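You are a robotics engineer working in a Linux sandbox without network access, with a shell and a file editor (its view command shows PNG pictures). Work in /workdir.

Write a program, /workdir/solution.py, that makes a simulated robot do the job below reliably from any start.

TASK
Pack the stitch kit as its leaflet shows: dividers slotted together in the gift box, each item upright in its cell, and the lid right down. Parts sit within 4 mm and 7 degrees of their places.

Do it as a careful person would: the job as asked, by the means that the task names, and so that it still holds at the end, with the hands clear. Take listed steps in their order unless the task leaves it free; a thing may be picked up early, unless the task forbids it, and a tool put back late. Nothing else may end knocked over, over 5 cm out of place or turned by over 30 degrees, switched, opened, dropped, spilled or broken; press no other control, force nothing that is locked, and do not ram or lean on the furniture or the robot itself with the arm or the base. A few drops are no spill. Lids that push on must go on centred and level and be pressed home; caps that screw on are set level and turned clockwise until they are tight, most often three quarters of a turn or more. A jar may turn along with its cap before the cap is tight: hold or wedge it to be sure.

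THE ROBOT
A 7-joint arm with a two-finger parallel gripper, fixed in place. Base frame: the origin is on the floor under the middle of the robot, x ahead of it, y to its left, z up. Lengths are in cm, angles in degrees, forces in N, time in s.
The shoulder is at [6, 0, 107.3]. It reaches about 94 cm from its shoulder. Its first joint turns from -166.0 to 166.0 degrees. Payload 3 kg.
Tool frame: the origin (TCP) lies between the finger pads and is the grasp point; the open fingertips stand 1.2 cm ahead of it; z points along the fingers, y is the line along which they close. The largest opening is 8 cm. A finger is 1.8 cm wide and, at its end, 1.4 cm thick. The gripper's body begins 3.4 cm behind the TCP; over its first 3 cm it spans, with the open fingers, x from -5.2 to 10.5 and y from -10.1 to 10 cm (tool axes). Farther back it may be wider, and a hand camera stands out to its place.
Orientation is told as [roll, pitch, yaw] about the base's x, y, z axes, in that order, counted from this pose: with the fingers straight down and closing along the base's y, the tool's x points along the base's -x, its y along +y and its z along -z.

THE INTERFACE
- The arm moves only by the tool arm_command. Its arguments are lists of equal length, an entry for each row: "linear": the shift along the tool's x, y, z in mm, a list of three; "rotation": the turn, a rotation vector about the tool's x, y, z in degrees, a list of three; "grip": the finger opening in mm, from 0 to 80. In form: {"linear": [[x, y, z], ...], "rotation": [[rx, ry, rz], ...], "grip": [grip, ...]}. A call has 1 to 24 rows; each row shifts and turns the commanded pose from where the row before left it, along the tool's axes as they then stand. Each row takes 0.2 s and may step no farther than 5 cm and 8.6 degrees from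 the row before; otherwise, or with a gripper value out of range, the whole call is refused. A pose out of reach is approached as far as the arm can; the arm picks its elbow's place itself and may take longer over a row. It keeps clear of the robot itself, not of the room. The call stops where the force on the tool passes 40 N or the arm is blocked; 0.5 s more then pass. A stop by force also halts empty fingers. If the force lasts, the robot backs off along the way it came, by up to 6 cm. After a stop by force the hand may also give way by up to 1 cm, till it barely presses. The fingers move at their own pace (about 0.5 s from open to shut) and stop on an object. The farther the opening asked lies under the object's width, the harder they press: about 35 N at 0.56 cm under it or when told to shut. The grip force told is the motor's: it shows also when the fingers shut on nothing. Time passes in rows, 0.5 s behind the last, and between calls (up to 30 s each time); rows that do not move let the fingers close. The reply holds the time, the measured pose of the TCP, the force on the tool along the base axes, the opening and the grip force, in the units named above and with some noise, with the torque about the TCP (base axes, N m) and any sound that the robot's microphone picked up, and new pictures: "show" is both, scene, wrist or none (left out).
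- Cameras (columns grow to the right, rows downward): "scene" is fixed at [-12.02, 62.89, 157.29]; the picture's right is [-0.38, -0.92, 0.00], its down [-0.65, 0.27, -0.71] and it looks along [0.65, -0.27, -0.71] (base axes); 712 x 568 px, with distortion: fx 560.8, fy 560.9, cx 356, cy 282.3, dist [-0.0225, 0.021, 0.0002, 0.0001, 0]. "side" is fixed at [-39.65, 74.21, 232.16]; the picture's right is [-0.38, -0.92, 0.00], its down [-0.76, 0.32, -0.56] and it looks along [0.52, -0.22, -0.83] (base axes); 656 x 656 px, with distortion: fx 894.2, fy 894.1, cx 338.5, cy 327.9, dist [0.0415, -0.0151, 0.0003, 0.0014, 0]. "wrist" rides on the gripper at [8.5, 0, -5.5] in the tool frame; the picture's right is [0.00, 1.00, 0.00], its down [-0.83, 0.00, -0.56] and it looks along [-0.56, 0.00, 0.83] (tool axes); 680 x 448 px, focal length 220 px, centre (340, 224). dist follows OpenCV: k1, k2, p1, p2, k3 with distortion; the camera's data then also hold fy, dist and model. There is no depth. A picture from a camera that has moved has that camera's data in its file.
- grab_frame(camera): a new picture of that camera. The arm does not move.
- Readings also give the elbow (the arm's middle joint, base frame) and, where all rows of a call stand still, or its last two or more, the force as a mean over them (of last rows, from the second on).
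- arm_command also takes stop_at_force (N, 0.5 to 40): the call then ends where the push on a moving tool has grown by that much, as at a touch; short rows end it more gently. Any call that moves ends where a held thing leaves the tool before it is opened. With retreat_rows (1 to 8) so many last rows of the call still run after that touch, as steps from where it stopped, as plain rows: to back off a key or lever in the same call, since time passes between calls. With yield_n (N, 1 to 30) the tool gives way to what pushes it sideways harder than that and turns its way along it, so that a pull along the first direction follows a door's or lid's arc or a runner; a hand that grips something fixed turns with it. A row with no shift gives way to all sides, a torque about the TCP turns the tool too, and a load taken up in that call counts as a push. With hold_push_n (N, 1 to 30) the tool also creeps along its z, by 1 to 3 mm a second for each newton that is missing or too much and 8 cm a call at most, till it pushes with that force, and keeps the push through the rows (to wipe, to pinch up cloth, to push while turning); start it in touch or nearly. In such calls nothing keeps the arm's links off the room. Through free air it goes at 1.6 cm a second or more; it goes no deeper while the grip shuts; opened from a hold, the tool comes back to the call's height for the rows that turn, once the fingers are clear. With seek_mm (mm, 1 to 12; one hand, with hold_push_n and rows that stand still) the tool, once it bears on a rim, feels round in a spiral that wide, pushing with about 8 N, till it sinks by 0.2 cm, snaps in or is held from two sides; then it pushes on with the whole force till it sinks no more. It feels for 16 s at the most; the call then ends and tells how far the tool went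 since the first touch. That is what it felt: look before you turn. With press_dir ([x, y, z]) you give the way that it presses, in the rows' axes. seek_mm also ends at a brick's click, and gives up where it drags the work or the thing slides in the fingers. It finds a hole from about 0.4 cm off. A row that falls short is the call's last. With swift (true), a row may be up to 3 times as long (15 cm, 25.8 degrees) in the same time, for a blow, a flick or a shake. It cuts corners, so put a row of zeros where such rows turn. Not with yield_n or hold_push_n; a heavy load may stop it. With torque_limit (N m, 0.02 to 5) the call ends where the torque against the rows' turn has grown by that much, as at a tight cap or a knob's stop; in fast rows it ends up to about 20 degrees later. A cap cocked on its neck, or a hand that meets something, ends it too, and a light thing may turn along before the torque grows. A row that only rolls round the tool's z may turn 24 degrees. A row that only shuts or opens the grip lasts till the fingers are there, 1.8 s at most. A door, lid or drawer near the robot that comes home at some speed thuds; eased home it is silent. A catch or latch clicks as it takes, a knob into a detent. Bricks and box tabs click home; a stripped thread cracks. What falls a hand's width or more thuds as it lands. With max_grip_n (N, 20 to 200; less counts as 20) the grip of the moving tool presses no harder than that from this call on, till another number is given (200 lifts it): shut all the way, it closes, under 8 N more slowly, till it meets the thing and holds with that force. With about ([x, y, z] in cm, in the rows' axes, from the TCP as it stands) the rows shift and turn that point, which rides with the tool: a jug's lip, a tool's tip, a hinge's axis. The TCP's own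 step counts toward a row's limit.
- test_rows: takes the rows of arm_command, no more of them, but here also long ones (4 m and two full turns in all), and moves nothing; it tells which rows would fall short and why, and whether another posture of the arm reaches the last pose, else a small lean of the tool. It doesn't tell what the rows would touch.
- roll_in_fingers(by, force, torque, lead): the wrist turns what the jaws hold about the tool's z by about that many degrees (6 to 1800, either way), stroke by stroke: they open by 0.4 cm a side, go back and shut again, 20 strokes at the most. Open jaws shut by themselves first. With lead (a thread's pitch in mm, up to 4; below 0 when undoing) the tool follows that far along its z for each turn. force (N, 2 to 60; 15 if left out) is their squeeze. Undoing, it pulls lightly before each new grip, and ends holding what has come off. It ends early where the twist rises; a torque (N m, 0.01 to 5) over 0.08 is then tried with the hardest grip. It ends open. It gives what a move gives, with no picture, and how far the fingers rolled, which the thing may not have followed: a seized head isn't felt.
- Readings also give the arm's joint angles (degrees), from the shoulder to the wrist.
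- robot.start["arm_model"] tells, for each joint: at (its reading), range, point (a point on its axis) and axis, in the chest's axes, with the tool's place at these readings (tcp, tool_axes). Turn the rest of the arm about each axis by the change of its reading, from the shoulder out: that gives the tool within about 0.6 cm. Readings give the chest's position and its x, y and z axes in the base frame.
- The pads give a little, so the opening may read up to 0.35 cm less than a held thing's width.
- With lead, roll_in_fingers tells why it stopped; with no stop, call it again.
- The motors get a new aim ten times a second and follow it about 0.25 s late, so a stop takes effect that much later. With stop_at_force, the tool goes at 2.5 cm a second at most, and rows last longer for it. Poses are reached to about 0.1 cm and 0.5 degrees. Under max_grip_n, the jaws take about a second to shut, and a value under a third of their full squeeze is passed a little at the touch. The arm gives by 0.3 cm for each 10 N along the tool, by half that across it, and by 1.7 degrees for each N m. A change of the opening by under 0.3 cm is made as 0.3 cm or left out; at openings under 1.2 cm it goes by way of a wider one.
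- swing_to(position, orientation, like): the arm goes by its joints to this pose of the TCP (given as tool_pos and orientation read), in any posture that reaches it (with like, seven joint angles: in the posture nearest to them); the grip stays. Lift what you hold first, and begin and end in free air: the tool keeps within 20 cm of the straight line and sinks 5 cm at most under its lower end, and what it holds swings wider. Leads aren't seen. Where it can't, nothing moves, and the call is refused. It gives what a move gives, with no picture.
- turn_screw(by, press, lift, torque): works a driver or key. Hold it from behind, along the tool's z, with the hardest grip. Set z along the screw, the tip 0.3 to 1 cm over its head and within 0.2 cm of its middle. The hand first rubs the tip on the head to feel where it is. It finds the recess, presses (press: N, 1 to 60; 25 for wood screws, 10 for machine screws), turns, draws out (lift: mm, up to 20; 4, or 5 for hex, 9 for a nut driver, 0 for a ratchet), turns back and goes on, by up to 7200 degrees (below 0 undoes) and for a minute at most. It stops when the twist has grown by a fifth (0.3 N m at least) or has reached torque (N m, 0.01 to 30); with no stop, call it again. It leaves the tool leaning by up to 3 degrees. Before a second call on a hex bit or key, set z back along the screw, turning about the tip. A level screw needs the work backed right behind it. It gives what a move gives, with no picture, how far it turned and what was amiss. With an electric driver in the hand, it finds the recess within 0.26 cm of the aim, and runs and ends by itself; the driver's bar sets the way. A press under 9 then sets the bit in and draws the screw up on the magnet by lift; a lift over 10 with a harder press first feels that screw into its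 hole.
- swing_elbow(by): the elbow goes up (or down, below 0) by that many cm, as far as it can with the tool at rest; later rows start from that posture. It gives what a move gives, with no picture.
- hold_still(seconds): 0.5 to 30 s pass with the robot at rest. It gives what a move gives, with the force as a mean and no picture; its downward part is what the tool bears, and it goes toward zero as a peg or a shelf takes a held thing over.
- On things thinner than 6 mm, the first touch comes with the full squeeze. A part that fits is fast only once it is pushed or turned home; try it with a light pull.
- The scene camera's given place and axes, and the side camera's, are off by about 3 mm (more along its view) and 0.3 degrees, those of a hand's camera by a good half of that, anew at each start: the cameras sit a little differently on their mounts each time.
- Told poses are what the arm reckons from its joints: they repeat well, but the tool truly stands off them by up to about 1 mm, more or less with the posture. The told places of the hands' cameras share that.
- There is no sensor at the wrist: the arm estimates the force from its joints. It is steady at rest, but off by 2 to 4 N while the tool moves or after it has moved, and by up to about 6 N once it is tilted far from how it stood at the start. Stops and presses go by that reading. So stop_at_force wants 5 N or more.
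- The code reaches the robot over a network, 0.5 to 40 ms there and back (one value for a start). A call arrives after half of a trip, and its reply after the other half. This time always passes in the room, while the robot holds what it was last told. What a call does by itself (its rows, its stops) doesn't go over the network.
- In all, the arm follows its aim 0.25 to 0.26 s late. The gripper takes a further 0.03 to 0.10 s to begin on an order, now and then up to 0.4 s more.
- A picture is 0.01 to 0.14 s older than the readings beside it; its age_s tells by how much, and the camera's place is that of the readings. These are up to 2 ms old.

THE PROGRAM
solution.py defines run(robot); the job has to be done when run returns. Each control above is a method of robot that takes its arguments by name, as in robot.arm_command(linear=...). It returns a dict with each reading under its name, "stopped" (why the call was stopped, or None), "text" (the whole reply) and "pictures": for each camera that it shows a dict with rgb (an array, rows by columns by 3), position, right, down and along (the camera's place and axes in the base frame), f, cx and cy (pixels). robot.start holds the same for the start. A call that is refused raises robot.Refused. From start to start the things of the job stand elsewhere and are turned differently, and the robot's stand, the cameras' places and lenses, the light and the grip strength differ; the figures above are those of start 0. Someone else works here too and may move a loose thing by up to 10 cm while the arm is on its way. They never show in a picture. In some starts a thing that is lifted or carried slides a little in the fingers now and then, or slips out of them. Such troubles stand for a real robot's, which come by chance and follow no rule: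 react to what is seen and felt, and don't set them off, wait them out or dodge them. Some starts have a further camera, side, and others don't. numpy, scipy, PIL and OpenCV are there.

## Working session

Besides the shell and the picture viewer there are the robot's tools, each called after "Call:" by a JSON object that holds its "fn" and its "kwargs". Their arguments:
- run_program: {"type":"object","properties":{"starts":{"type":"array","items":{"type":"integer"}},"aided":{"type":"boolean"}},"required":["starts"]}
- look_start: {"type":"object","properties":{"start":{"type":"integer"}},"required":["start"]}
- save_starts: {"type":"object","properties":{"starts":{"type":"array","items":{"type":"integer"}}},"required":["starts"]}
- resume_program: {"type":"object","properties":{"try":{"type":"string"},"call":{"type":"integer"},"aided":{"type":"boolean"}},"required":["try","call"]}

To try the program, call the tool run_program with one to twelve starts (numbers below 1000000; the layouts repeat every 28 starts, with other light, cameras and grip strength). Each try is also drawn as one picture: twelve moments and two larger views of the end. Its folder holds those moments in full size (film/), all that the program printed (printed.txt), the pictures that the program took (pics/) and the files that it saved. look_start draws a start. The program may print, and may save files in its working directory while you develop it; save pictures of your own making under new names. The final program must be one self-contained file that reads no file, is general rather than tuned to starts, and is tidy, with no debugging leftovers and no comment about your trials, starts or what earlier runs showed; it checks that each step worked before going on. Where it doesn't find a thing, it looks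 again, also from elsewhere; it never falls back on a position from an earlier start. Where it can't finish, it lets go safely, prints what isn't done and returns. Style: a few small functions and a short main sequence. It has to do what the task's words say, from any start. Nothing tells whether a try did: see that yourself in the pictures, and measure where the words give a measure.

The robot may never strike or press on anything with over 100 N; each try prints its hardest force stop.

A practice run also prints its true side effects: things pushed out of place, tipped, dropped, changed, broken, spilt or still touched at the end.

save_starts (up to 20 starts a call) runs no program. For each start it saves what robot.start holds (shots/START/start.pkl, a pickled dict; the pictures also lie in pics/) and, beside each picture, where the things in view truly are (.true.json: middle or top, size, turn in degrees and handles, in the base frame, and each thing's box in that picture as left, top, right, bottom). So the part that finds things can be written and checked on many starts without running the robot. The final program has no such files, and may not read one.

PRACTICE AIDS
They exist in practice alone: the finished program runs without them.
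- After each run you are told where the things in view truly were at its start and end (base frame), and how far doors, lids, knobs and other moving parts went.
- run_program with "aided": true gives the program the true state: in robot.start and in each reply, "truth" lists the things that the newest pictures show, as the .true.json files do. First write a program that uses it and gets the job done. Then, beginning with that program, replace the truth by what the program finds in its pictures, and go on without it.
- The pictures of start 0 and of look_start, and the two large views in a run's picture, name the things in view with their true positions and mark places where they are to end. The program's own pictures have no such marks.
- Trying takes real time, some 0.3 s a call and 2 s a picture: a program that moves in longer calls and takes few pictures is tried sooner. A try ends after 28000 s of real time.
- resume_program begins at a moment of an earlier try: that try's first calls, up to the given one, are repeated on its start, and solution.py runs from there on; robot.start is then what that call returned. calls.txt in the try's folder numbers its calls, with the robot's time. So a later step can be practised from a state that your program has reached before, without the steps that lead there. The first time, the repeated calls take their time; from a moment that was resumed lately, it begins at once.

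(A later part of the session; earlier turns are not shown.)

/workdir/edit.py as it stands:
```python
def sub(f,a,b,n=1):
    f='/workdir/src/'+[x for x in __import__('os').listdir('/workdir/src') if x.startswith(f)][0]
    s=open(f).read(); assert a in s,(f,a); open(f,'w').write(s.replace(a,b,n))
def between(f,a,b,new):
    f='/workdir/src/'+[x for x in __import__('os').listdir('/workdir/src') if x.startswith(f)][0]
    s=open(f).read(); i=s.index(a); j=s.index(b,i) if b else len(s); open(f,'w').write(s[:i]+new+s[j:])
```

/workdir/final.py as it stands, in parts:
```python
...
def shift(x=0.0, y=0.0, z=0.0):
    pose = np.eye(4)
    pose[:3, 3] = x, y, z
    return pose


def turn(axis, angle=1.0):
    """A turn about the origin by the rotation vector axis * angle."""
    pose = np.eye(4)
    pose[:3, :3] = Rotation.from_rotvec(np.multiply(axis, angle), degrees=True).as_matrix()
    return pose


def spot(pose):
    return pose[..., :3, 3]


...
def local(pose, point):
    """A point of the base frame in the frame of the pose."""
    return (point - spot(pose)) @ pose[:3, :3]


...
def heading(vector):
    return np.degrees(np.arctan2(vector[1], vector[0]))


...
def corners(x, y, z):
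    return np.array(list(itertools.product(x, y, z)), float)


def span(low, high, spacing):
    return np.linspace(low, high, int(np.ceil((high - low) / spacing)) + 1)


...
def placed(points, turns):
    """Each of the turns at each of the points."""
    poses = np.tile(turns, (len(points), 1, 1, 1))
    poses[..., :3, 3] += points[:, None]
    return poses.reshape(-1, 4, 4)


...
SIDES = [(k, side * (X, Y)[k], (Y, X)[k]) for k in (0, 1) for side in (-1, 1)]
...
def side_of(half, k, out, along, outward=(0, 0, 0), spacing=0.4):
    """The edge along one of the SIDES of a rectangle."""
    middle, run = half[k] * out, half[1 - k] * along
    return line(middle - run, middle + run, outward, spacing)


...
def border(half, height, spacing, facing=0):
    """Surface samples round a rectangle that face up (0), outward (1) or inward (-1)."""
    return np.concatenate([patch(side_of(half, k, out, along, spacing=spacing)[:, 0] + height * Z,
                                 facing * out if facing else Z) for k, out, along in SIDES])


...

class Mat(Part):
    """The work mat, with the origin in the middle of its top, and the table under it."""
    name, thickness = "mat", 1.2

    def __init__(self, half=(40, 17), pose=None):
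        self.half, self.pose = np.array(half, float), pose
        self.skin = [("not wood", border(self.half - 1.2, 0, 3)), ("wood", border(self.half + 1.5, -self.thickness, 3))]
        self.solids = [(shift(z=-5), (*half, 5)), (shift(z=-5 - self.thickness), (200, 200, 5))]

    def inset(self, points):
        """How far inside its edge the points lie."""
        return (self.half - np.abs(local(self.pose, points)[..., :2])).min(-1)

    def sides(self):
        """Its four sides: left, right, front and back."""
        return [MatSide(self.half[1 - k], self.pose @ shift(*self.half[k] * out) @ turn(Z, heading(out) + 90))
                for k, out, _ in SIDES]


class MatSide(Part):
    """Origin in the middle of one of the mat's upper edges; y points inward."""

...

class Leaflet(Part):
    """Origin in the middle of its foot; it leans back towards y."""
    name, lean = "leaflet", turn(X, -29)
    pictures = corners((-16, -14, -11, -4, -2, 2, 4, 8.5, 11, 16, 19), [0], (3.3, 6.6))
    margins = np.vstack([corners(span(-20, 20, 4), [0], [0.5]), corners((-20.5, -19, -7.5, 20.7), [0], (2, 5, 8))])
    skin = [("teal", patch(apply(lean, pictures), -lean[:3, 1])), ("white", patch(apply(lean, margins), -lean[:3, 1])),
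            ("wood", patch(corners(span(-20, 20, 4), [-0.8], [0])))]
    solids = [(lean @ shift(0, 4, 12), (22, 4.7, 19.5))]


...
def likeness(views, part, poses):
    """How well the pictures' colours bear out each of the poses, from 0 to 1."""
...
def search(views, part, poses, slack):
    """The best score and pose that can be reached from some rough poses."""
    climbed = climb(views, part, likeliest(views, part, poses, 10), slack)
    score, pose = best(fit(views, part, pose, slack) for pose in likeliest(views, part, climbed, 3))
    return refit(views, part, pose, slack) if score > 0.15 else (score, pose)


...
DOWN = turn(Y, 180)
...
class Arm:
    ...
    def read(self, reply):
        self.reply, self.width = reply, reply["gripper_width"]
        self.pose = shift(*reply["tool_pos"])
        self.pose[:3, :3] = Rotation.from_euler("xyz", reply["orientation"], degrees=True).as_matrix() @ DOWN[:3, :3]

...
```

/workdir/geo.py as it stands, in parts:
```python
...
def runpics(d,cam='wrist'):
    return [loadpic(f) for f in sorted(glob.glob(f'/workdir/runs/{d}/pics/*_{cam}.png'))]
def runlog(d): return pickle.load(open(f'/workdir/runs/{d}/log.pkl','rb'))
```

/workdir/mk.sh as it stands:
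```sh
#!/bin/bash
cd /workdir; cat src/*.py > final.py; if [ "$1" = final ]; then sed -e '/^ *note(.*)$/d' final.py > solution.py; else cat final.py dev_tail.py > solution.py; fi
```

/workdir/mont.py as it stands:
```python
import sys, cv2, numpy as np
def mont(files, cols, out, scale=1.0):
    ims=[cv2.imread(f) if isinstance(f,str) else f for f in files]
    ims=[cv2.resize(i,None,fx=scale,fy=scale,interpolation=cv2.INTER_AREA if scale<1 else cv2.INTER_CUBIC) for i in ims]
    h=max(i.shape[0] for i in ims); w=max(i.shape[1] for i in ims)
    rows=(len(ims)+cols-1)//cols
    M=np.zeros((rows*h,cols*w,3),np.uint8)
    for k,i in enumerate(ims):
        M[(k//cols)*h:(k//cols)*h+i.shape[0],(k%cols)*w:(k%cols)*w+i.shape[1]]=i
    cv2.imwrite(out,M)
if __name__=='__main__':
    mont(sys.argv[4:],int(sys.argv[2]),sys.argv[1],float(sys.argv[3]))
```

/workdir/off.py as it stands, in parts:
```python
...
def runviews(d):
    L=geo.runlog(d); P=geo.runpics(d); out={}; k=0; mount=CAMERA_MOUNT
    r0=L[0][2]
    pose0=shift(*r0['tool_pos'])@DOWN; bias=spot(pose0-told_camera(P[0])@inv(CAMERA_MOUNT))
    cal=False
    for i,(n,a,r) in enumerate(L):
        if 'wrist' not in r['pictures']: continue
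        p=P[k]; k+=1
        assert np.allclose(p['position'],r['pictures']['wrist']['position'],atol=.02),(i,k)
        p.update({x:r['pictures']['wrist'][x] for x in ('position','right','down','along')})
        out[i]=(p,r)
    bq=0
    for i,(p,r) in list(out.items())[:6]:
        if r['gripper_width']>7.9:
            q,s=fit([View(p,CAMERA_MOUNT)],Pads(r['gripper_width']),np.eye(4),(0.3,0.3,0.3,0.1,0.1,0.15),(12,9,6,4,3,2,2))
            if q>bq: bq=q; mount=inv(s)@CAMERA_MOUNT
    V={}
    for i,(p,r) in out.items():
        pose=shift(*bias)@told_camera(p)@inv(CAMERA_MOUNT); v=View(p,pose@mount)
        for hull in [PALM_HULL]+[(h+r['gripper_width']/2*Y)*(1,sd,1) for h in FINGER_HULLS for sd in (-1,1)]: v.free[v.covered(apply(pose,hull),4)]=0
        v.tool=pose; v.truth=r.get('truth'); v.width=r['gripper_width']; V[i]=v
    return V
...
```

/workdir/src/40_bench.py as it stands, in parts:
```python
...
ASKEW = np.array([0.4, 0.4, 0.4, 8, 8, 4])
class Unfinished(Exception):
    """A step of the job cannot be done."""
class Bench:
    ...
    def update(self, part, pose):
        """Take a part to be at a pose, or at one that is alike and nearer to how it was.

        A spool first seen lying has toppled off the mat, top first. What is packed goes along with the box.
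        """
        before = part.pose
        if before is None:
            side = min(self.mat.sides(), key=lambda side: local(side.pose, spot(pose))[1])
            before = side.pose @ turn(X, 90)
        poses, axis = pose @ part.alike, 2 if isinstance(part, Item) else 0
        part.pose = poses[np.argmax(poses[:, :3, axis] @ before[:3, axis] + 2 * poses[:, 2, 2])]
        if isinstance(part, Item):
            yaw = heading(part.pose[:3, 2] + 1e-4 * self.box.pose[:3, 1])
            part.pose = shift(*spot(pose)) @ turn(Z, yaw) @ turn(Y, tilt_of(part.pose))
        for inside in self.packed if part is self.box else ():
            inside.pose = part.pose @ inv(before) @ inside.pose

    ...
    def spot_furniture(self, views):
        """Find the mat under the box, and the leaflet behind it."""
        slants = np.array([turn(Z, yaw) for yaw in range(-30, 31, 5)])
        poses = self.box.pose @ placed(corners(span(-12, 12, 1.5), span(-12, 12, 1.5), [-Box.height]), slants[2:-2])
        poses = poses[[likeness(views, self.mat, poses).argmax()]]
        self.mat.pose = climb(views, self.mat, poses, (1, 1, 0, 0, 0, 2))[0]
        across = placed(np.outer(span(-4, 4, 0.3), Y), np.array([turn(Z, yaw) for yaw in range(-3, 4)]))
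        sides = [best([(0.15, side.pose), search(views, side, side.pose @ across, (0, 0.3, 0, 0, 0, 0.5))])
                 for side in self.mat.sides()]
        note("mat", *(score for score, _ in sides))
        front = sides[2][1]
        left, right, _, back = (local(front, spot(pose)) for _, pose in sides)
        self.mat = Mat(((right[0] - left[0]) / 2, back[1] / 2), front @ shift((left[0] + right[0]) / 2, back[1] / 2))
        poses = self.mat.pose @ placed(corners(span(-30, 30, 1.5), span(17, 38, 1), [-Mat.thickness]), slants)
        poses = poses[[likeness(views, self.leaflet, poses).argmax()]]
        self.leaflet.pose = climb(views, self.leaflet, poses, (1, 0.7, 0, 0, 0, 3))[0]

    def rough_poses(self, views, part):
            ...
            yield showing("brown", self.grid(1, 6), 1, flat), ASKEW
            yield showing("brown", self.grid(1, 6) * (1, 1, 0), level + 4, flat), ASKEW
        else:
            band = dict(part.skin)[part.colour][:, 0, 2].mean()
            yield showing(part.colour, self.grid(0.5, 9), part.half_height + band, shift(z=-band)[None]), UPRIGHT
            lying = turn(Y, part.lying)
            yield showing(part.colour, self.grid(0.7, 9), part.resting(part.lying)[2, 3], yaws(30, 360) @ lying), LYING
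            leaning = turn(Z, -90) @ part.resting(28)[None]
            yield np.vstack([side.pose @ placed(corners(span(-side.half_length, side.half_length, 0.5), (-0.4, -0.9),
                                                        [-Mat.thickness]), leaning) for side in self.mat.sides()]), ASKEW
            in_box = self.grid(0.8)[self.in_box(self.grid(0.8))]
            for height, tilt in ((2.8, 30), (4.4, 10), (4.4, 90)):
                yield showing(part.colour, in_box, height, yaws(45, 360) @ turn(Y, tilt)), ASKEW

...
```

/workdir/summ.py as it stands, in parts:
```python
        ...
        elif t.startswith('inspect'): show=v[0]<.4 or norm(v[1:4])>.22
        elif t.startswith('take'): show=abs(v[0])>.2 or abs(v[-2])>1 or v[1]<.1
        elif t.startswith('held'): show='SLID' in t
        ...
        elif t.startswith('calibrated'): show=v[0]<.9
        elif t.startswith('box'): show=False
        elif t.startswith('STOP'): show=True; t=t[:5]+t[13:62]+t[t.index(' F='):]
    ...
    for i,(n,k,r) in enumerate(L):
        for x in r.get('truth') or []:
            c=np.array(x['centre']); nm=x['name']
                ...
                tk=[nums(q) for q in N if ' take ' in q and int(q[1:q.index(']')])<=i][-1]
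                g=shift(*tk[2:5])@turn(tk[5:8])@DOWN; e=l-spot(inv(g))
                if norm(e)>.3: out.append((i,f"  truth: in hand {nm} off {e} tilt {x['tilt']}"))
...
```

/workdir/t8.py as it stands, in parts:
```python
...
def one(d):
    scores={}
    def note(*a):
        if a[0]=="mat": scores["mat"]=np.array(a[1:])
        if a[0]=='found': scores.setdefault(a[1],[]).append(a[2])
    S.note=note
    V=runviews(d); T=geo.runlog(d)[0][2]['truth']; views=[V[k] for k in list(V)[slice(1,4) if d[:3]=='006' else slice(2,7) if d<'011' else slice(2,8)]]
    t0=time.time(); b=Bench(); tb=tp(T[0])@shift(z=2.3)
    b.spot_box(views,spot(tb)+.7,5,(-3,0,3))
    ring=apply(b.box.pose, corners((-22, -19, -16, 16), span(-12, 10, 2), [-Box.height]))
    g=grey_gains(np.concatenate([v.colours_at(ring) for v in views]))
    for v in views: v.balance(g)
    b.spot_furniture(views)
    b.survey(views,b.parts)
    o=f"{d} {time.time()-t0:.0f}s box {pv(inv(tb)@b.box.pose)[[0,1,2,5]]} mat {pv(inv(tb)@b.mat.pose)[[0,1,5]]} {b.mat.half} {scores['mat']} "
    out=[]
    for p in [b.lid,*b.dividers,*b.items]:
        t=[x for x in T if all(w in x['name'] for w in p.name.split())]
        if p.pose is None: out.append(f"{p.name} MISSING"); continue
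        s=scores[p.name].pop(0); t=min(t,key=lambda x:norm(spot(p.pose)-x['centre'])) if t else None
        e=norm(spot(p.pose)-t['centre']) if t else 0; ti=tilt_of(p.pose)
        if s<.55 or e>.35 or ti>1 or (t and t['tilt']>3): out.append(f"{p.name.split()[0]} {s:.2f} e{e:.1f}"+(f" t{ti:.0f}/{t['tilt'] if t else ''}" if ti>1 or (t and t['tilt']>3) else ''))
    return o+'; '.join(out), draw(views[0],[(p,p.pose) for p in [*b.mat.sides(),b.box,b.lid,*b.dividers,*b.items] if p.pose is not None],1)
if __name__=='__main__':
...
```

```bash
cd /workdir && export OMP_NUM_THREADS=1 OPENBLAS_NUM_THREADS=1 && python3 - <<'E'
from edit import *
between('20','class Mat(Part)','class Leaflet','''class Mat(Part):
    """The work mat, with the origin in the middle of its top, and the table under it."""
    name, half, thickness = "mat", np.array([40.0, 17.0]), 1.2
    skin = [("not wood", np.vstack([border(half - 0.3, 0, 3), border(half - 1.2, 0, 3)])),
            ("wood", np.vstack([border(half + 1, -thickness, 3), border(half + 1.6, -thickness, 3)]))]
    solids = [(shift(z=-5), (*half, 5)), (shift(z=-5 - thickness), (200, 200, 5))]

    def edges(self, eye):
        return np.concatenate([side_of(self.half, k, out, along, out, 0.7)
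                               - np.outer(X, Z) * self.thickness * (eye @ out > self.half[k]) for k, out, along in SIDES])

    def inset(self, points):
        """How far inside its edge the points lie."""
        return (self.half - np.abs(local(self.pose, points)[..., :2])).min(-1)

    def sides(self):
        """Left, right, front and back: a frame in the middle of the edge, with y inward, and half its length."""
        return [(self.pose @ shift(*self.half[k] * out) @ turn(Z, heading(out) + 90), self.half[1 - k]) for k, out, _ in SIDES]


''')
between('40','        poses = poses[[likeness(views, self.mat','        poses = self.mat.pose @ placed(corners(span(-30','''        score, self.mat.pose = search(views, self.mat, poses, (0.6, 0.6, 0, 0, 0, 1.2))
        note("mat", score)
        if score < 0.15:
            raise Unfinished("the mat cannot be seen")
''')
sub('40','''            side = min(self.mat.sides(), key=lambda side: local(side.pose, spot(pose))[1])
            before = side.pose @ turn(X, 90)''','''            before = min((side for side, _ in self.mat.sides()), key=lambda side: local(side, spot(pose))[1]) @ turn(X, 90)''')
between('40','            yield np.vstack([side.pose @ placed','            in_box = self.grid','''            yield np.vstack([side @ placed(corners(span(-half, half, 0.5), (-0.4, -0.9), [-Mat.thickness]), leaning)
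                             for side, half in self.mat.sides()]), ASKEW
''')
E
./mk.sh; sed -i 's/\*b.mat.sides(),b.box/b.mat,b.box/' t8.py; sed 's/    b.survey(views,b.parts)/    pass/; s/out.append(f"{p.name} MISSING"); //' t8.py > t8m.py; time python3 t8m.py 006_start2 009_ 010_
```

```text
006_start26 3s box [0.03 0.01 0.1  0.09] mat [-0.87 -1.46 -0.  ] [40. 17.] [0.4] 
006_start27 3s box [-0.11 -0.04  0.06  0.12] mat [-0.14 -1.58  0.09] [40. 17.] [0.5] 
009_start2 5s box [-0.08  0.07 -0.01  0.08] mat [-0.19 -1.9   0.71] [40. 17.] [0.54] 
009_start3 4s box [-0.03 -0.06 -0.04 -0.05] mat [-0.05 -1.56 -0.03] [40. 17.] [0.51] 
010_start4 4s box [ 0.12 -0.04 -0.   -0.01] mat [ 0.11 -1.49 -0.06] [40. 17.] [0.54] 
010_start5 3s box [-0.05  0.06  0.03  0.02] mat [-0.06 -1.4   0.04] [40. 17.] [0.5] 
010_start7 3s box [ 0.05  0.06 -0.05 -0.  ] mat [-0.02 -1.42  0.04] [40. 17.] [0.48] 
010_start8 4s box [0.12 0.09 0.03 0.  ] mat [ 0.16 -1.35  0.01] [40. 17.] [0.61] 
real	0m34.781s
user	1m0.620s
sys	0m2.199s
```

Call:
{"fn": "run_program", "kwargs": {"starts": [2,3,4,5], "aided": true}}

```text
start 2: the program ran to its end; ended at 525 s after 231 calls; force stops 0; side effects: none; picture: runs/011_start2/film.png
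truly, at the start (base frame, cm): teal gift box middle [59.8, 38.5, 77.2], turned -45.0 degrees; long divider middle [49.9, 28.6, 76.4], turned -44.0 degrees; short divider middle [65.6, 19.6, 76.4], turned 46.0 degrees; short divider middle [69.3, 15.9, 76.4], turned 46.0 degrees; short divider middle [73.0, 12.3, 76.4], turned 46.0 degrees; short divider middle [76.7, 8.7, 76.4], turned 46.0 degrees; red thread spool middle [40.2, 67.5, 76.8], turned -160.0 degrees; yellow thread spool middle [23.2, 54.8, 76.8], turned -149.0 degrees; green thread spool middle [35.7, 44.9, 76.8], turned 20.0 degrees; blue thread spool middle [74.7, 37.5, 76.8], turned -137.0 degrees; purple thread spool middle [32.1, 62.4, 76.8], turned 151.0 degrees; black thread spool middle [37.1, 60.7, 76.8], turned 127.0 degrees; pink bead pot middle [44.5, 57.7, 76.7], turned -177.0 degrees; brass thimble middle [51.5, 64.5, 76.0], turned 96.0 degrees; orange tape measure middle [25.2, 46.1, 75.7], turned 138.0 degrees; silver pin tin middle [41.3, 52.3, 75.7], turned 121.0 degrees
truly, at the end (base frame, cm): teal gift box middle [59.5, 38.6, 77.2], turned -45.0 degrees; long divider middle [59.6, 38.6, 76.8], turned -45.0 degrees; short divider middle [58.0, 40.1, 76.8], turned 44.0 degrees; short divider middle [55.1, 43.2, 76.8], turned 44.0 degrees; short divider middle [61.1, 37.1, 76.8], turned 44.0 degrees; short divider middle [64.2, 34.0, 76.8], turned 45.0 degrees; red thread spool middle [55.4, 46.7, 77.2], turned -174.0 degrees; yellow thread spool middle [58.6, 43.6, 77.2], turned -177.0 degrees; green thread spool middle [61.5, 40.6, 77.2], turned 5.0 degrees; blue thread spool middle [64.5, 37.5, 77.2], turned -122.0 degrees; purple thread spool middle [67.6, 34.5, 77.2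], turned 123.0 degrees; black thread spool middle [63.6, 30.5, 77.2], turned 112.0 degrees; pink bead pot middle [51.6, 42.9, 77.1], turned 168.0 degrees; brass thimble middle [57.6, 36.7, 76.4], turned 100.0 degrees; orange tape measure middle [60.6, 33.6, 76.1], turned 109.0 degrees; silver pin tin middle [54.5, 39.8, 76.1], turned 106.0 degrees
Not done: the gift box cannot be found.

start 3: the program ran to its end; ended at 541 s after 236 calls; force stops 0; side effects: none; picture: runs/011_start3/film.png
truly, at the start (base frame, cm): teal gift box middle [52.7, 45.6, 77.2], turned -45.0 degrees; long divider middle [43.1, 36.1, 76.4], turned -45.0 degrees; short divider middle [58.7, 26.9, 76.4], turned 45.0 degrees; short divider middle [62.4, 23.2, 76.4], turned 45.0 degrees; short divider middle [66.0, 19.5, 76.4], turned 45.0 degrees; short divider middle [69.7, 15.8, 76.4], turned 45.0 degrees; red thread spool middle [55.5, 30.6, 76.8], turned -112.0 degrees; yellow thread spool middle [44.0, 29.8, 76.8], turned -172.0 degrees; green thread spool middle [31.6, 72.9, 76.8], turned 47.0 degrees; blue thread spool middle [43.8, 65.6, 76.8], turned 46.0 degrees; purple thread spool middle [33.0, 49.4, 76.8], turned -151.0 degrees; black thread spool middle [38.0, 70.9, 76.8], turned -90.0 degrees; pink bead pot middle [24.9, 69.4, 76.7], turned -133.0 degrees; brass thimble middle [37.1, 78.5, 76.0], turned 115.0 degrees; orange tape measure middle [17.7, 66.4, 75.7], turned 80.0 degrees; silver pin tin middle [36.0, 37.4, 75.7], turned 124.0 degrees
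truly, at the end (base frame, cm): teal gift box middle [53.1, 45.4, 77.2], turned -45.0 degrees; long divider middle [53.1, 45.3, 76.8], turned -45.0 degrees; short divider middle [57.6, 40.8, 76.8], turned 45.0 degrees; short divider middle [48.6, 50.0, 76.8], turned 44.0 degrees; short divider middle [51.5, 46.9, 76.8], turned 45.0 degrees; short divider middle [54.6, 43.8, 76.8], turned 45.0 degrees; red thread spool middle [48.9, 53.4, 77.2], turned -97.0 degrees; yellow thread spool middle [52.0, 50.4, 77.2], turned -172.0 degrees; green thread spool middle [55.0, 47.3, 77.2], turned 17.0 degrees; blue thread spool middle [58.0, 44.3, 77.2], turned 21.0 degrees; purple thread spool middle [61.2, 41.1, 77.2], turned -166.0 degrees; black thread spool middle [57.1, 37.4, 77.2], turned -104.0 degrees; pink bead pot middle [45.1, 49.6, 77.1], turned -163.0 degrees; brass thimble middle [51.2, 43.4, 76.4], turned 93.0 degrees; orange tape measure middle [54.1, 40.3, 76.1], turned 50.0 degrees; silver pin tin middle [48.1, 46.4, 76.1], turned 124.0 degrees
Not done: the box cannot be seen well.

start 4: the program ran to its end; ended at 358 s after 139 calls; force stops 0; side effects: none; picture: runs/011_start4/film.png
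truly, at the start (base frame, cm): teal gift box middle [63.3, 27.9, 77.2], turned -45.0 degrees; long divider middle [53.7, 18.4, 76.4], turned -45.0 degrees; short divider middle [69.3, 9.2, 76.4], turned 45.0 degrees; short divider middle [73.0, 5.5, 76.4], turned 45.0 degrees; short divider middle [76.7, 1.8, 76.4], turned 45.0 degrees; short divider middle [80.3, -1.9, 76.4], turned 45.0 degrees; red thread spool middle [56.9, 60.3, 75.4], turned -43.0 degrees; yellow thread spool middle [40.2, 55.6, 76.8], turned -72.0 degrees; green thread spool middle [58.8, 48.8, 76.8], turned 157.0 degrees; blue thread spool middle [68.4, 13.3, 76.8], turned 147.0 degrees; purple thread spool middle [26.9, 45.4, 76.8], turned -139.0 degrees; black thread spool middle [43.4, 51.5, 76.8], turned -7.0 degrees; pink bead pot middle [48.4, 55.4, 76.7], turned -14.0 degrees; brass thimble middle [46.6, 32.4, 76.0], turned -32.0 degrees; orange tape measure middle [41.5, 40.5, 75.7], turned -160.0 degrees; silver pin tin middle [32.7, 46.7, 75.7], turned -172.0 degrees
truly, at the end (base frame, cm): teal gift box middle [63.5, 27.7, 77.2], turned -45.0 degrees; long divider middle [63.6, 27.6, 76.8], turned -45.0 degrees; short divider middle [59.0, 32.1, 76.8], turned 45.0 degrees; short divider middle [65.1, 26.1, 76.8], turned 45.0 degrees; short divider middle [62.0, 29.2, 76.8], turned 45.0 degrees; short divider middle [68.2, 23.0, 76.8], turned 45.0 degrees; red thread spool middle [56.9, 60.3, 75.4], turned -43.0 degrees; yellow thread spool middle [62.5, 32.6, 77.2], turned -87.0 degrees; green thread spool middle [65.4, 29.6, 77.2], turned 158.0 degrees; blue thread spool middle [68.6, 26.5, 77.2], turned -138.0 degrees; purple thread spool middle [71.5, 23.6, 77.2],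 turned -154.0 degrees; black thread spool middle [43.4, 51.5, 76.8], turned -7.0 degrees; pink bead pot middle [48.4, 55.4, 76.7], turned -14.0 degrees; brass thimble middle [46.6, 32.4, 76.0], turned -32.0 degrees; orange tape measure middle [41.5, 40.5, 75.7], turned -160.0 degrees; silver pin tin middle [32.7, 46.7, 75.7], turned -172.0 degrees
Not done: the fingers cannot get at the red spool.

start 5: the program ran to its end; ended at 604 s after 256 calls; force stops 0; side effects: none; picture: runs/011_start5/film.png
truly, at the start (base frame, cm): teal gift box middle [56.2, 42.1, 77.2], turned -45.0 degrees; long divider middle [46.7, 32.5, 76.4], turned -45.0 degrees; short divider middle [62.2, 23.3, 76.4], turned 45.0 degrees; short divider middle [65.9, 19.7, 76.4], turned 45.0 degrees; short divider middle [69.6, 16.0, 76.4], turned 45.0 degrees; short divider middle [73.3, 12.3, 76.4], turned 45.0 degrees; red thread spool middle [22.1, 62.1, 76.8], turned -28.0 degrees; yellow thread spool middle [33.2, 56.9, 76.8], turned -81.0 degrees; green thread spool middle [16.9, 55.6, 76.8], turned -128.0 degrees; blue thread spool middle [37.3, 65.5, 76.8], turned -23.0 degrees; purple thread spool middle [33.2, 39.5, 76.8], turned 111.0 degrees; black thread spool middle [29.0, 67.0, 76.8], turned 154.0 degrees; pink bead pot middle [42.4, 69.9, 76.7], turned -97.0 degrees; brass thimble middle [34.7, 33.5, 74.8], turned -47.0 degrees; orange tape measure middle [33.9, 73.8, 75.7], turned -11.0 degrees; silver pin tin middle [50.4, 35.0, 75.7], turned 151.0 degrees
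truly, at the end (base frame, cm): teal gift box middle [55.7, 42.0, 77.2], turned -47.0 degrees; long divider middle [55.7, 42.0, 76.8], turned -47.0 degrees; short divider middle [51.4, 46.7, 76.8], turned 43.0 degrees; short divider middle [60.1, 37.3, 76.8], turned 44.0 degrees; short divider middle [57.2, 40.4, 76.8], turned 44.0 degrees; short divider middle [54.2, 43.5, 76.8], turned 43.0 degrees; red thread spool middle [51.9, 50.1, 77.2], turned -58.0 degrees; yellow thread spool middle [54.8, 47.0, 77.2], turned -96.0 degrees; green thread spool middle [57.9, 43.8, 77.2], turned -158.0 degrees; blue thread spool middle [60.7, 40.7, 77.2], turned -38.0 degrees; purple thread spool middle [63.7, 37.6, 77.2], turned 96.0 degrees; black thread spool middle [59.6, 33.8, 77.2], turned 124.0 degrees; pink bead pot middle [48.0, 46.5, 77.1], turned -112.0 degrees; brass thimble middle [53.8, 40.1, 76.4], turned 6.0 degrees; orange tape measure middle [56.7, 37.0, 76.1], turned -41.0 degrees; silver pin tin middle [50.8, 43.2, 76.1], turned 151.0 degrees
Not done: the box cannot be seen well.
```

```bash
cd /workdir && python3 - <<'E'
s=open('summ.py').read()
s=s.replace("show=abs(v[0])>.2 or abs(v[-2])>1 or v[1]<.1","show=abs(v[0])>.2 or abs(v[5])>1; t=t[:t.index(']')+1]")
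s=s.replace("g=shift(*tk[2:5])@turn(tk[5:8])@DOWN","g=shift(*tk[1:4])@turn(tk[4:7])@DOWN")
s=s.replace("elif t.startswith('box'): show=False","elif t.startswith(('box','closed','mat')): show=False")
open('summ.py','w').write(s)
E
python3 summ.py 011_ | cut -c1-200
```

```text
== 011_start2 232 calls Not done: the gift box cannot be found.Traceback (most recent call last):
  File "/workdir/summ.py", line 39, in <module>
    l=local(tool(r),c); held=i>12 and r['finger_force']>5 and r['gripper_width']<7 and norm(l)<3.5 and abs(l[1])<.5 and 'box' not in nm
            ~~~~^^^
  File "/workdir/summ.py", line 5, in tool
    p=shift(*r['tool_pos']); p[:3,:3]=Rotation.from_euler("xyz",r["orientation"],degrees=True).as_matrix()@DOWN[:3,:3]; return p
             ~^^^^^^^^^^^^
KeyError: 'tool_pos'
```

View /workdir/runs/011_start2/film.png

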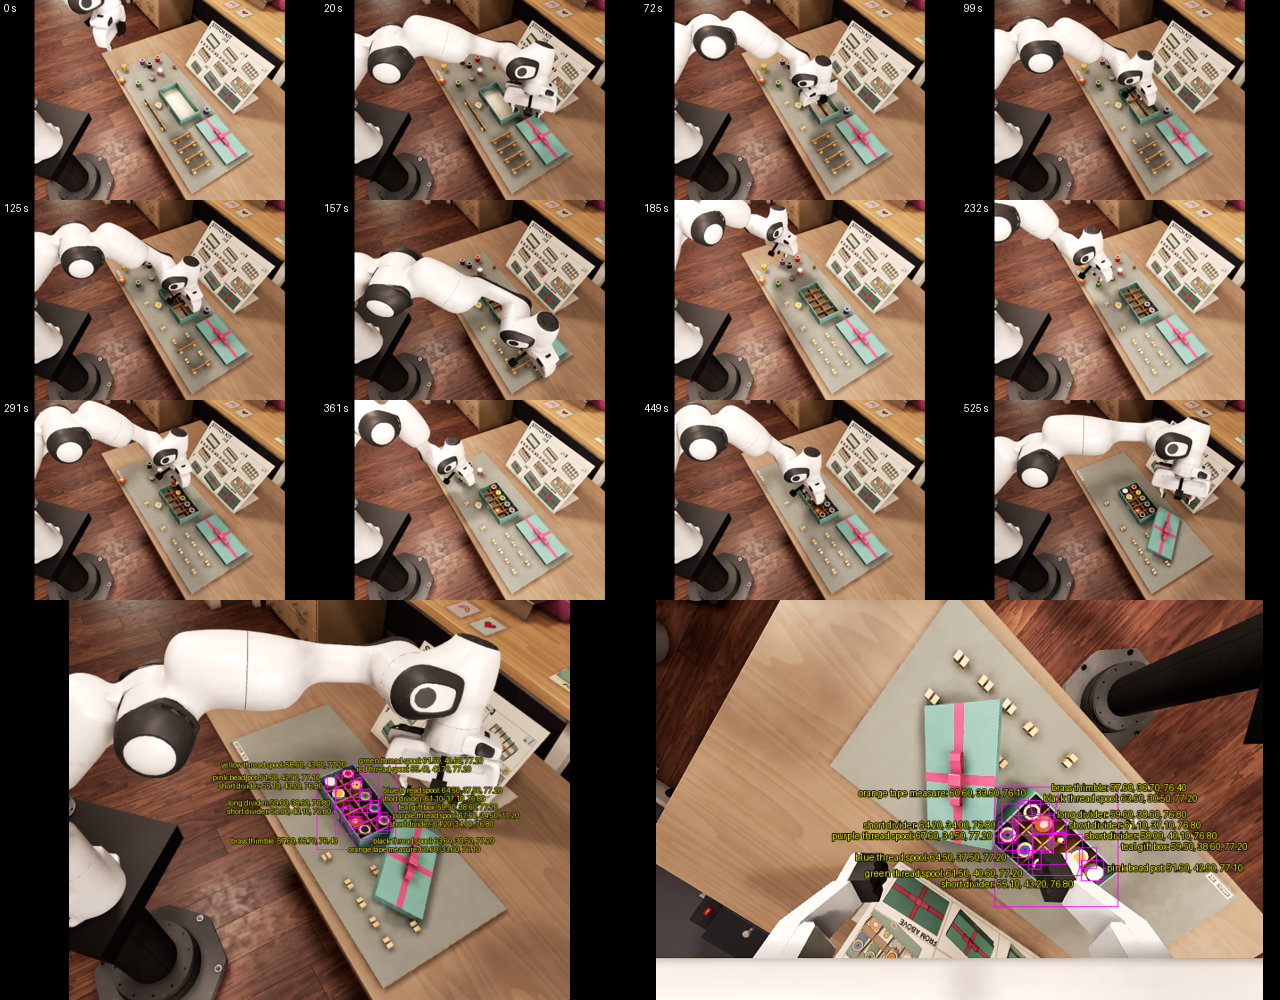

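```bash
cd /workdir && sed -i "s/for x in r.get('truth') or \[\]:/for x in (r.get('truth') or []) if 'tool_pos' in r else []:/" summ.py && python3 summ.py 011_ | cut -c1-200
```

```text
== 011_start2 232 calls Not done: the gift box cannot be found.
 [19] STOP in row 9: the force on the tool changed by as muc F=[0.2, -0.5, -0.6] z=[59.59, 38.72, 78.06]
 [32] STOP in row 11: the force on the tool changed by as mu F=[0.8, 1.9, 3.5] z=[59.89, 42.13, 78.17]
 [45] STOP in row 10: the force on the tool changed by as mu F=[1.2, 0.6, 0.5] z=[62.94, 39.06, 78.25]
 [58] STOP in row 10: the force on the tool changed by as mu F=[0.9, 1.0, 0.7] z=[56.97, 45.13, 78.22]
 [61] inspect short divider 0.39 [ 0.07 -0.08 0.02 -0.12 -0.05 -0.05]
 [71] STOP in row 10: the force on the tool changed by as mu F=[1.2, 1.8, 2.2] z=[66.08, 35.94, 78.18]
 [80]   truth: in hand purple thread spool off [ 0.01 -0.08  0.29] tilt 0
 [81]   truth: in hand purple thread spool off [ 0.05 -0.05  0.3 ] tilt 1
 [151] plan thimble 14.00
 [152] plan thimble 14.00
 [154] take thimble -0.09 [-0.1 -0.03 0.99 0.79 -5.97 14.99]
 [158] STOP in row 9: the force on the tool changed by as muc F=[1.0, 1.7, 1.4] z=[36.18, 49.01, 76.9]
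 [158] put down thimble 0.20 [36.24 49.02 76. 0 0. 43.33]
 [204] lid plan 0 -8
 [205] lid plan 0 -8
 [211] held lid 0.11 [-0.12 0 -0.14 0 -1.25 0 ] 0.20 [-0.02 0.03 -0.3 0.03 -4.35 0.21] SLID
 [211] follow gift box 0.00 [0 0 0 0 0 0.]
 [211] then 0.37 [11.49 5.31 -0.11 0 0 0.6 ]
 [212] follow gift box 0.00 [0 0 0. 0 0. -0.]
 [212] then 0.41 [10.22 5.31 0.06 0 0 -3.24]
 [218] follow gift box 0.03 [-1.02 -0.27 0 0 0 0.48]
 [218] then 0.07 [ 0.17 -10.5 -0.06 0 0. 3.84]
 [224] follow gift box 0.04 [ 0.08 0.91 0 0 0 3.13]
 [224] then 0.08 [-5.11 -6.3 0.01 0 0 90.77]
 [230] follow gift box 0.03 [-0.35 -0.16 0 0 0 4. ]
 [230] then 0.07 [-15.66 2.76 -0.03 0 0 44.89]
== 011_start3 237 calls Not done: the box cannot be seen well.
 [19] STOP in row 8: the force on the tool changed by as muc F=[3.0, 0.2, 2.8] z=[52.97, 45.28, 77.99]
 [32] STOP in row 10: the force on the tool changed by as mu F=[1.7, -0.9, 1.6] z=[53.07, 48.74, 77.99]
 [48] inspect short divider 0.58 [ 0.21 -0.05 0.05 0.06 -0.08 0.16]
 [61] inspect short divider 0.38 [ 0.1 -0.03 0.02 0.04 -0.08 -0.45]
 [71] STOP in row 12: the force on the tool changed by as mu F=[0.5, -0.7, 1.7] z=[59.3, 42.83, 78.22]
 [87]   truth: blue thread spool moved [-8.6 -0.6  0. ] tilt 0 yaw 36.0
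 [88]   truth: blue thread spool moved [-1.  0.  0.] tilt 0 yaw 36.0
 [89] LOST blue spool
 [92] follow blue spool 0.02 [-0.47 -0.04 0 0 0 0. ]
 [92] then 0.74 [ -7.35 6.44 -0.05 0 0 -89.81]
 [158] plan thimble 16.00
 [159] plan thimble 17.00
 [161] take thimble 0.03 [ -0.39 -0.11 0.91 3.14 -23.86 14.78]
 [165] put down thimble 0.17 [26.81 53.7 75.97 0 0. 53.81]
 [211] lid plan 0 0
 [212] lid plan 0 0
 [218] follow gift box 0.00 [ 0 0. 0 0. 0 -0.]
 [218] then 0.03 [ 0.54 8.17 0.02 0 0 70.66]
 [219] follow gift box 0.00 [ 0 0. 0 0. 0 -0.]
 [219] then 0.27 [12.81 5.43 -0.06 0 0 0.29]
 [225] follow gift box 0.11 [ 0.26 0.12 0.02 0 0. -0.03]
 [225] then 0.36 [-12.86 -5.39 0.05 0 0 -0.34]
 [226] follow gift box 0.00 [ 0 0. 0 0 0 -0.]
 [226] then 0.26 [12.3 5.44 -0.05 0 0 0.33]
 [227] follow gift box 0.00 [ 0 0. 0 0 0 -0.]
 [227] then 0.06 [ 0.66 7.68 -0.07 0 0 72.41]
 [234] follow gift box 0.00 [ 0 0. 0 0. 0 -0.]
 [234] then 0.03 [-0.41 9.26 0.08 0 0 63.57]
 [235] follow gift box 0.00 [ 0 0. 0 0. 0 -0.]
 [235] then 0.12 [ 5.04 -0.57 0.05 0 0 90.72]
== 011_start4 140 calls Not done: the fingers cannot get at the red spool.
 [9] found red spool 0.68 [-27.35 18.47 -4.26] 90.00 ERR 0.2 truetilt 90
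 [9] found white tin 0.67 [ 2.73 -19.2 -3.95] 29.02
 [32] STOP in row 11: the force on the tool changed by as mu F=[-1.4, -1.6, 1.4] z=[63.85, 31.03, 78.11]
 [58] STOP in row 10: the force on the tool changed by as mu F=[-1.4, -0.3, 0.3] z=[57.08, 30.23, 78.24]
 [71] STOP in row 11: the force on the tool changed by as mu F=[-0.3, 0.0, 0.3] z=[70.08, 24.91, 78.14]
 [118] plan red spool 76.01
 [120] follow red spool 0.20 [ 0.02 0.09 -0.17 -0.16 0 0 ]
 [120] then 0.22 [ 0.02 0.09 -0.17 -0.16 0 0 ]
 [127] found red spool 0.67 [-27.64 18.49 -4.25] 90.00
 [127] plan red spool 76.27
 [129] follow red spool 0.20 [ 0.01 0.1 -0.17 -0.72 0 0 ]
 [129] then 0.22 [ 0.15 -0.57 -0.91 -119.01 0 0 ]
 [136] found red spool 0.67 [-27.64 18.52 -4.27] 90.00
 [136] plan red spool 76.68
 [138] follow red spool 0.21 [ 0 0.07 -0.2 2.42 0 0 ]
 [138] then 0.32 [ 1.7 0.02 -2.17 -3.3 -131.58 -8.51]
== 011_start5 257 calls Not done: the box cannot be seen well.
 [9] found thimble 0.58 [ -9.08 -21.18 -4.74] 94.14 ERR 0.1 truetilt 96
 [19] STOP in row 8: the force on the tool changed by as muc F=[0.9, 0.4, 2.4] z=[56.0, 42.29, 78.14]
 [32] STOP in row 11: the force on the tool changed by as mu F=[1.1, 1.2, 3.2] z=[56.42, 45.62, 78.18]
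 [35] inspect short divider 0.57 [ 0.15 0.01 0.31 -0.52 -0.3 -0.02]
 [45] STOP in row 10: the force on the tool changed by as mu F=[2.3, 2.5, 3.5] z=[59.34, 42.46, 78.2]
 [49] follow short divider 0.08 [0 0.07 0 0 0 2.63]
 [49] then 0.63 [-0.1 15.56 -0.02 0 0. 0.54]
 [59] STOP in row 11: the force on the tool changed by as mu F=[0.0, 2.4, 0.5] z=[53.36, 48.55, 78.21]
 [72] STOP in row 10: the force on the tool changed by as mu F=[0.8, 0.1, 2.6] z=[62.15, 39.23, 78.19]
 [130] inspect red spool 0.71 [-0.41 0.36 0 0 0. 0 ]
 [132] STOP in row 10: the force on the tool changed by as mu F=[2.1, 1.4, 1.7] z=[51.8, 50.54, 80.37]
 [132]   truth: in hand red thread spool off [0.18 0.17 0.77] tilt 0
 [133]   truth: in hand red thread spool off [0.16 0.2  0.76] tilt 0
 [134] nudged [ 0.03 -0.54 0 ] [0.7, 5.5, 6.7] [51.87, 49.93, 80.37]
 [134]   truth: in hand red thread spool off [-0.24 -0.13  0.77] tilt 0
 [136] inspect red spool 0.78 [-0.41 0.04 0 0. 0 0. ]
 [138] STOP in row 9: the force on the tool changed by as muc F=[2.7, 2.9, 3.7] z=[51.74, 50.45, 80.39]
 [138]   truth: in hand red thread spool off [0.22 0.12 0.79] tilt 0
 [139]   truth: in hand red thread spool off [0.21 0.14 0.78] tilt 0
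 [140] nudged [ 0.25 -0.32 0 ] [0.5, 4.8, 6.5] [52.12, 50.11, 80.37]
 [140]   truth: in hand red thread spool off [-0.15  0.17  0.77] tilt 0
 [164] plan thimble 37.50
 [165] then 0.53 [ 0.12 -0.03 -1.1 -0.8 -50.62 -0.44]
 [165] plan thimble 13.00
 [166] out of reach, approached as far as the arm can: row 8 (row 8: joint 6 at its end (1 is at the shoulder); short by 0.1 cm and 8.0 degrees)
 [167] then 0.61 [ 0.49 -0.06 -0.25 -24.87 -5.07 -0.07]
 [167] plan thimble 26.44
 [169] STOP in row 12: the force on the tool changed by as mu F=[0.6, 0.3, -0.3] z=[34.93, 33.54, 76.81]
 [169] take thimble 1.02 [ -0.48 -0.13 1.57 42.81 5.64 -159.78]
 [171] plan thimble 26.44
 [172] plan thimble 25.05
 [174] STOP in row 14: the force on the tool changed by as mu F=[1.0, 2.2, 2.3] z=[35.66, 33.37, 75.82]
 [174] take thimble 0.03 [ -0.57 0.15 1.51 -51.17 6.74 157.5 ]
 [175]   truth: in hand brass thimble off [ 1.12 -0.07 -0.83] tilt 91
 [176]   truth: in hand brass thimble off [ 1.1  -0.08 -0.84] tilt 91
 [177] held thimble 0.18 [ 0.02 0 -0.01 0 0.03 0 ] 0.64 [ 0.46 0.02 0.1 -0.08 10.78 0.3 ] SLID
 [177]   truth: in hand brass thimble off [ 1.06 -0.06 -0.73] tilt 47
 [178] put down thimble 0.02 [ 36.05 50.28 76.13 0 0. -75.86]
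 [178]   truth: in hand brass thimble off [ 1.01 -0.06 -0.76] tilt 37
 [181] follow thimble 0.33 [-0.05 0.64 0 0 0 0 ]
 [181] then 0.76 [ 0.66 0.94 -0.03 0 0 -88.38]
 [214] inspect black spool 0.44 [ 0.36 -0.02 0 0 0 0 ]
 [216] STOP in row 10: the force on the tool changed by as mu F=[2.0, 2.7, 3.3] z=[59.84, 33.53, 80.37]
 [216]   truth: in hand black thread spool off [-0.28  0.06  0.77] tilt 0
 [217]   truth: in hand black thread spool off [-0.29  0.07  0.77] tilt 0
 [218] nudged [-0.23 0.28 0 ] [3.9, 0.6, 5.7] [59.58, 33.86, 80.36]
 [218]   truth: in hand black thread spool off [0.06 0.03 0.76] tilt 0
 [231] lid plan 0 -4
 [232] lid plan 0 -4
 [238] follow gift box 0.00 [ 0 0. 0 0 0 -0.]
 [238] then 0.07 [ 3.64 14.07 0.13 0 0 53. ]
 [239] follow gift box 0.00 [ 0 0. 0 0 0 -0.]
 [239] then 0.08 [ 3.69 14.03 0.13 0 0 53.11]
 [246] follow gift box 0.00 [ 0 0. 0 0. 0 -0.]
 [246] then 0.09 [ 7.68 10.35 -0.02 0 0 86.55]
 [247] follow gift box 0.00 [ 0 0. 0 0. 0 -0.]
 [247] then 0.06 [ 3.79 13.96 0.14 0 0 53.2 ]
 [254] follow gift box 0.00 [ 0 0. 0 0. 0 -0.]
 [254] then 0.13 [ 5.56 12.48 0 0 0 62.58]
 [255] follow gift box 0.00 [ 0 0. 0 0. 0 -0.]
 [255] then 0.13 [ 5.45 12.25 0.02 0 0 62.67]
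```

```bash
cd /workdir && cat > sh.py <<'E'
"""sh.py RUN call... : wrist pictures (flipped) at these calls"""
from off import *
import sys,glob,os
d=os.path.basename(glob.glob(f'runs/{sys.argv[1]}*')[0]); L=geo.runlog(d); P=geo.runpics(d)
idx=[i for i,(n,a,r) in enumerate(L) if 'wrist' in r['pictures']]
ims=[]
for c in sys.argv[2:]:
    i=min(idx,key=lambda i:abs(i-int(c))); im=np.ascontiguousarray(P[idx.index(i)]['rgb'][::-1,::-1,::-1].astype(np.uint8)); cv2.putText(im,str(i),(5,25),0,.8,(0,255,255),2); ims.append(im)
mont(ims,2,'v/a.png')
E
cat geo.py | head -40; python3 sh.py 011_start2 205 211 212 215
```

```text
import numpy as np, cv2, json, pickle
def unproj(c, px):
    px=np.atleast_2d(np.array(px,float))
    K=np.array([[c['f'],0,c['cx']],[0,c.get('fy',c['f']),c['cy']],[0,0,1]])
    n=cv2.undistortPoints(px[:,None],K,np.array(c.get('dist',np.zeros(5)),float))[:,0]
    return n[:,:1]*np.array(c['right'])+n[:,1:]*np.array(c['down'])+np.array(c['along'])
def onz(c,px,z):
    d=unproj(c,px); p=np.array(c['position'])
    return p+d*((z-p[2])/d[:,2:])
def proj(c,P):
    P=np.atleast_2d(P)-np.array(c['position'])
    q=np.stack([P@np.array(c['right']),P@np.array(c['down']),P@np.array(c['along'])],-1)
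    x,y=q[...,0]/q[...,2],q[...,1]/q[...,2]
    if 'dist' in c:
        k1,k2,p1,p2,k3=c['dist']; r=x*x+y*y; s=1+r*(k1+r*(k2+r*k3))
        x,y=x*s+2*p1*x*y+p2*(r+2*x*x), y*s+p1*(r+2*y*y)+2*p2*x*y
    return np.stack([c['f']*x+c['cx'],c.get('fy',c['f'])*y+c['cy']],-1)
def tri(cs,pxs):
    A=np.zeros((3,3));b=np.zeros(3)
    for c,p in zip(cs,pxs):
        d=unproj(c,p)[0]; d/=np.linalg.norm(d); M=np.eye(3)-np.outer(d,d); A+=M; b+=M@np.array(c['position'])
    return np.linalg.solve(A,b)
def start(s): return pickle.load(open(f'/workdir/shots/{s}/start.pkl','rb'))
def loadpic(f):
    c=json.load(open(f[:-4]+'.json')); c['rgb']=cv2.imread(f)[...,::-1].copy()
    for k in ('position','right','down','along'): c[k]=np.array(c[k])
    return c
import glob
def runpics(d,cam='wrist'):
    return [loadpic(f) for f in sorted(glob.glob(f'/workdir/runs/{d}/pics/*_{cam}.png'))]
def runlog(d): return pickle.load(open(f'/workdir/runs/{d}/log.pkl','rb'))
```

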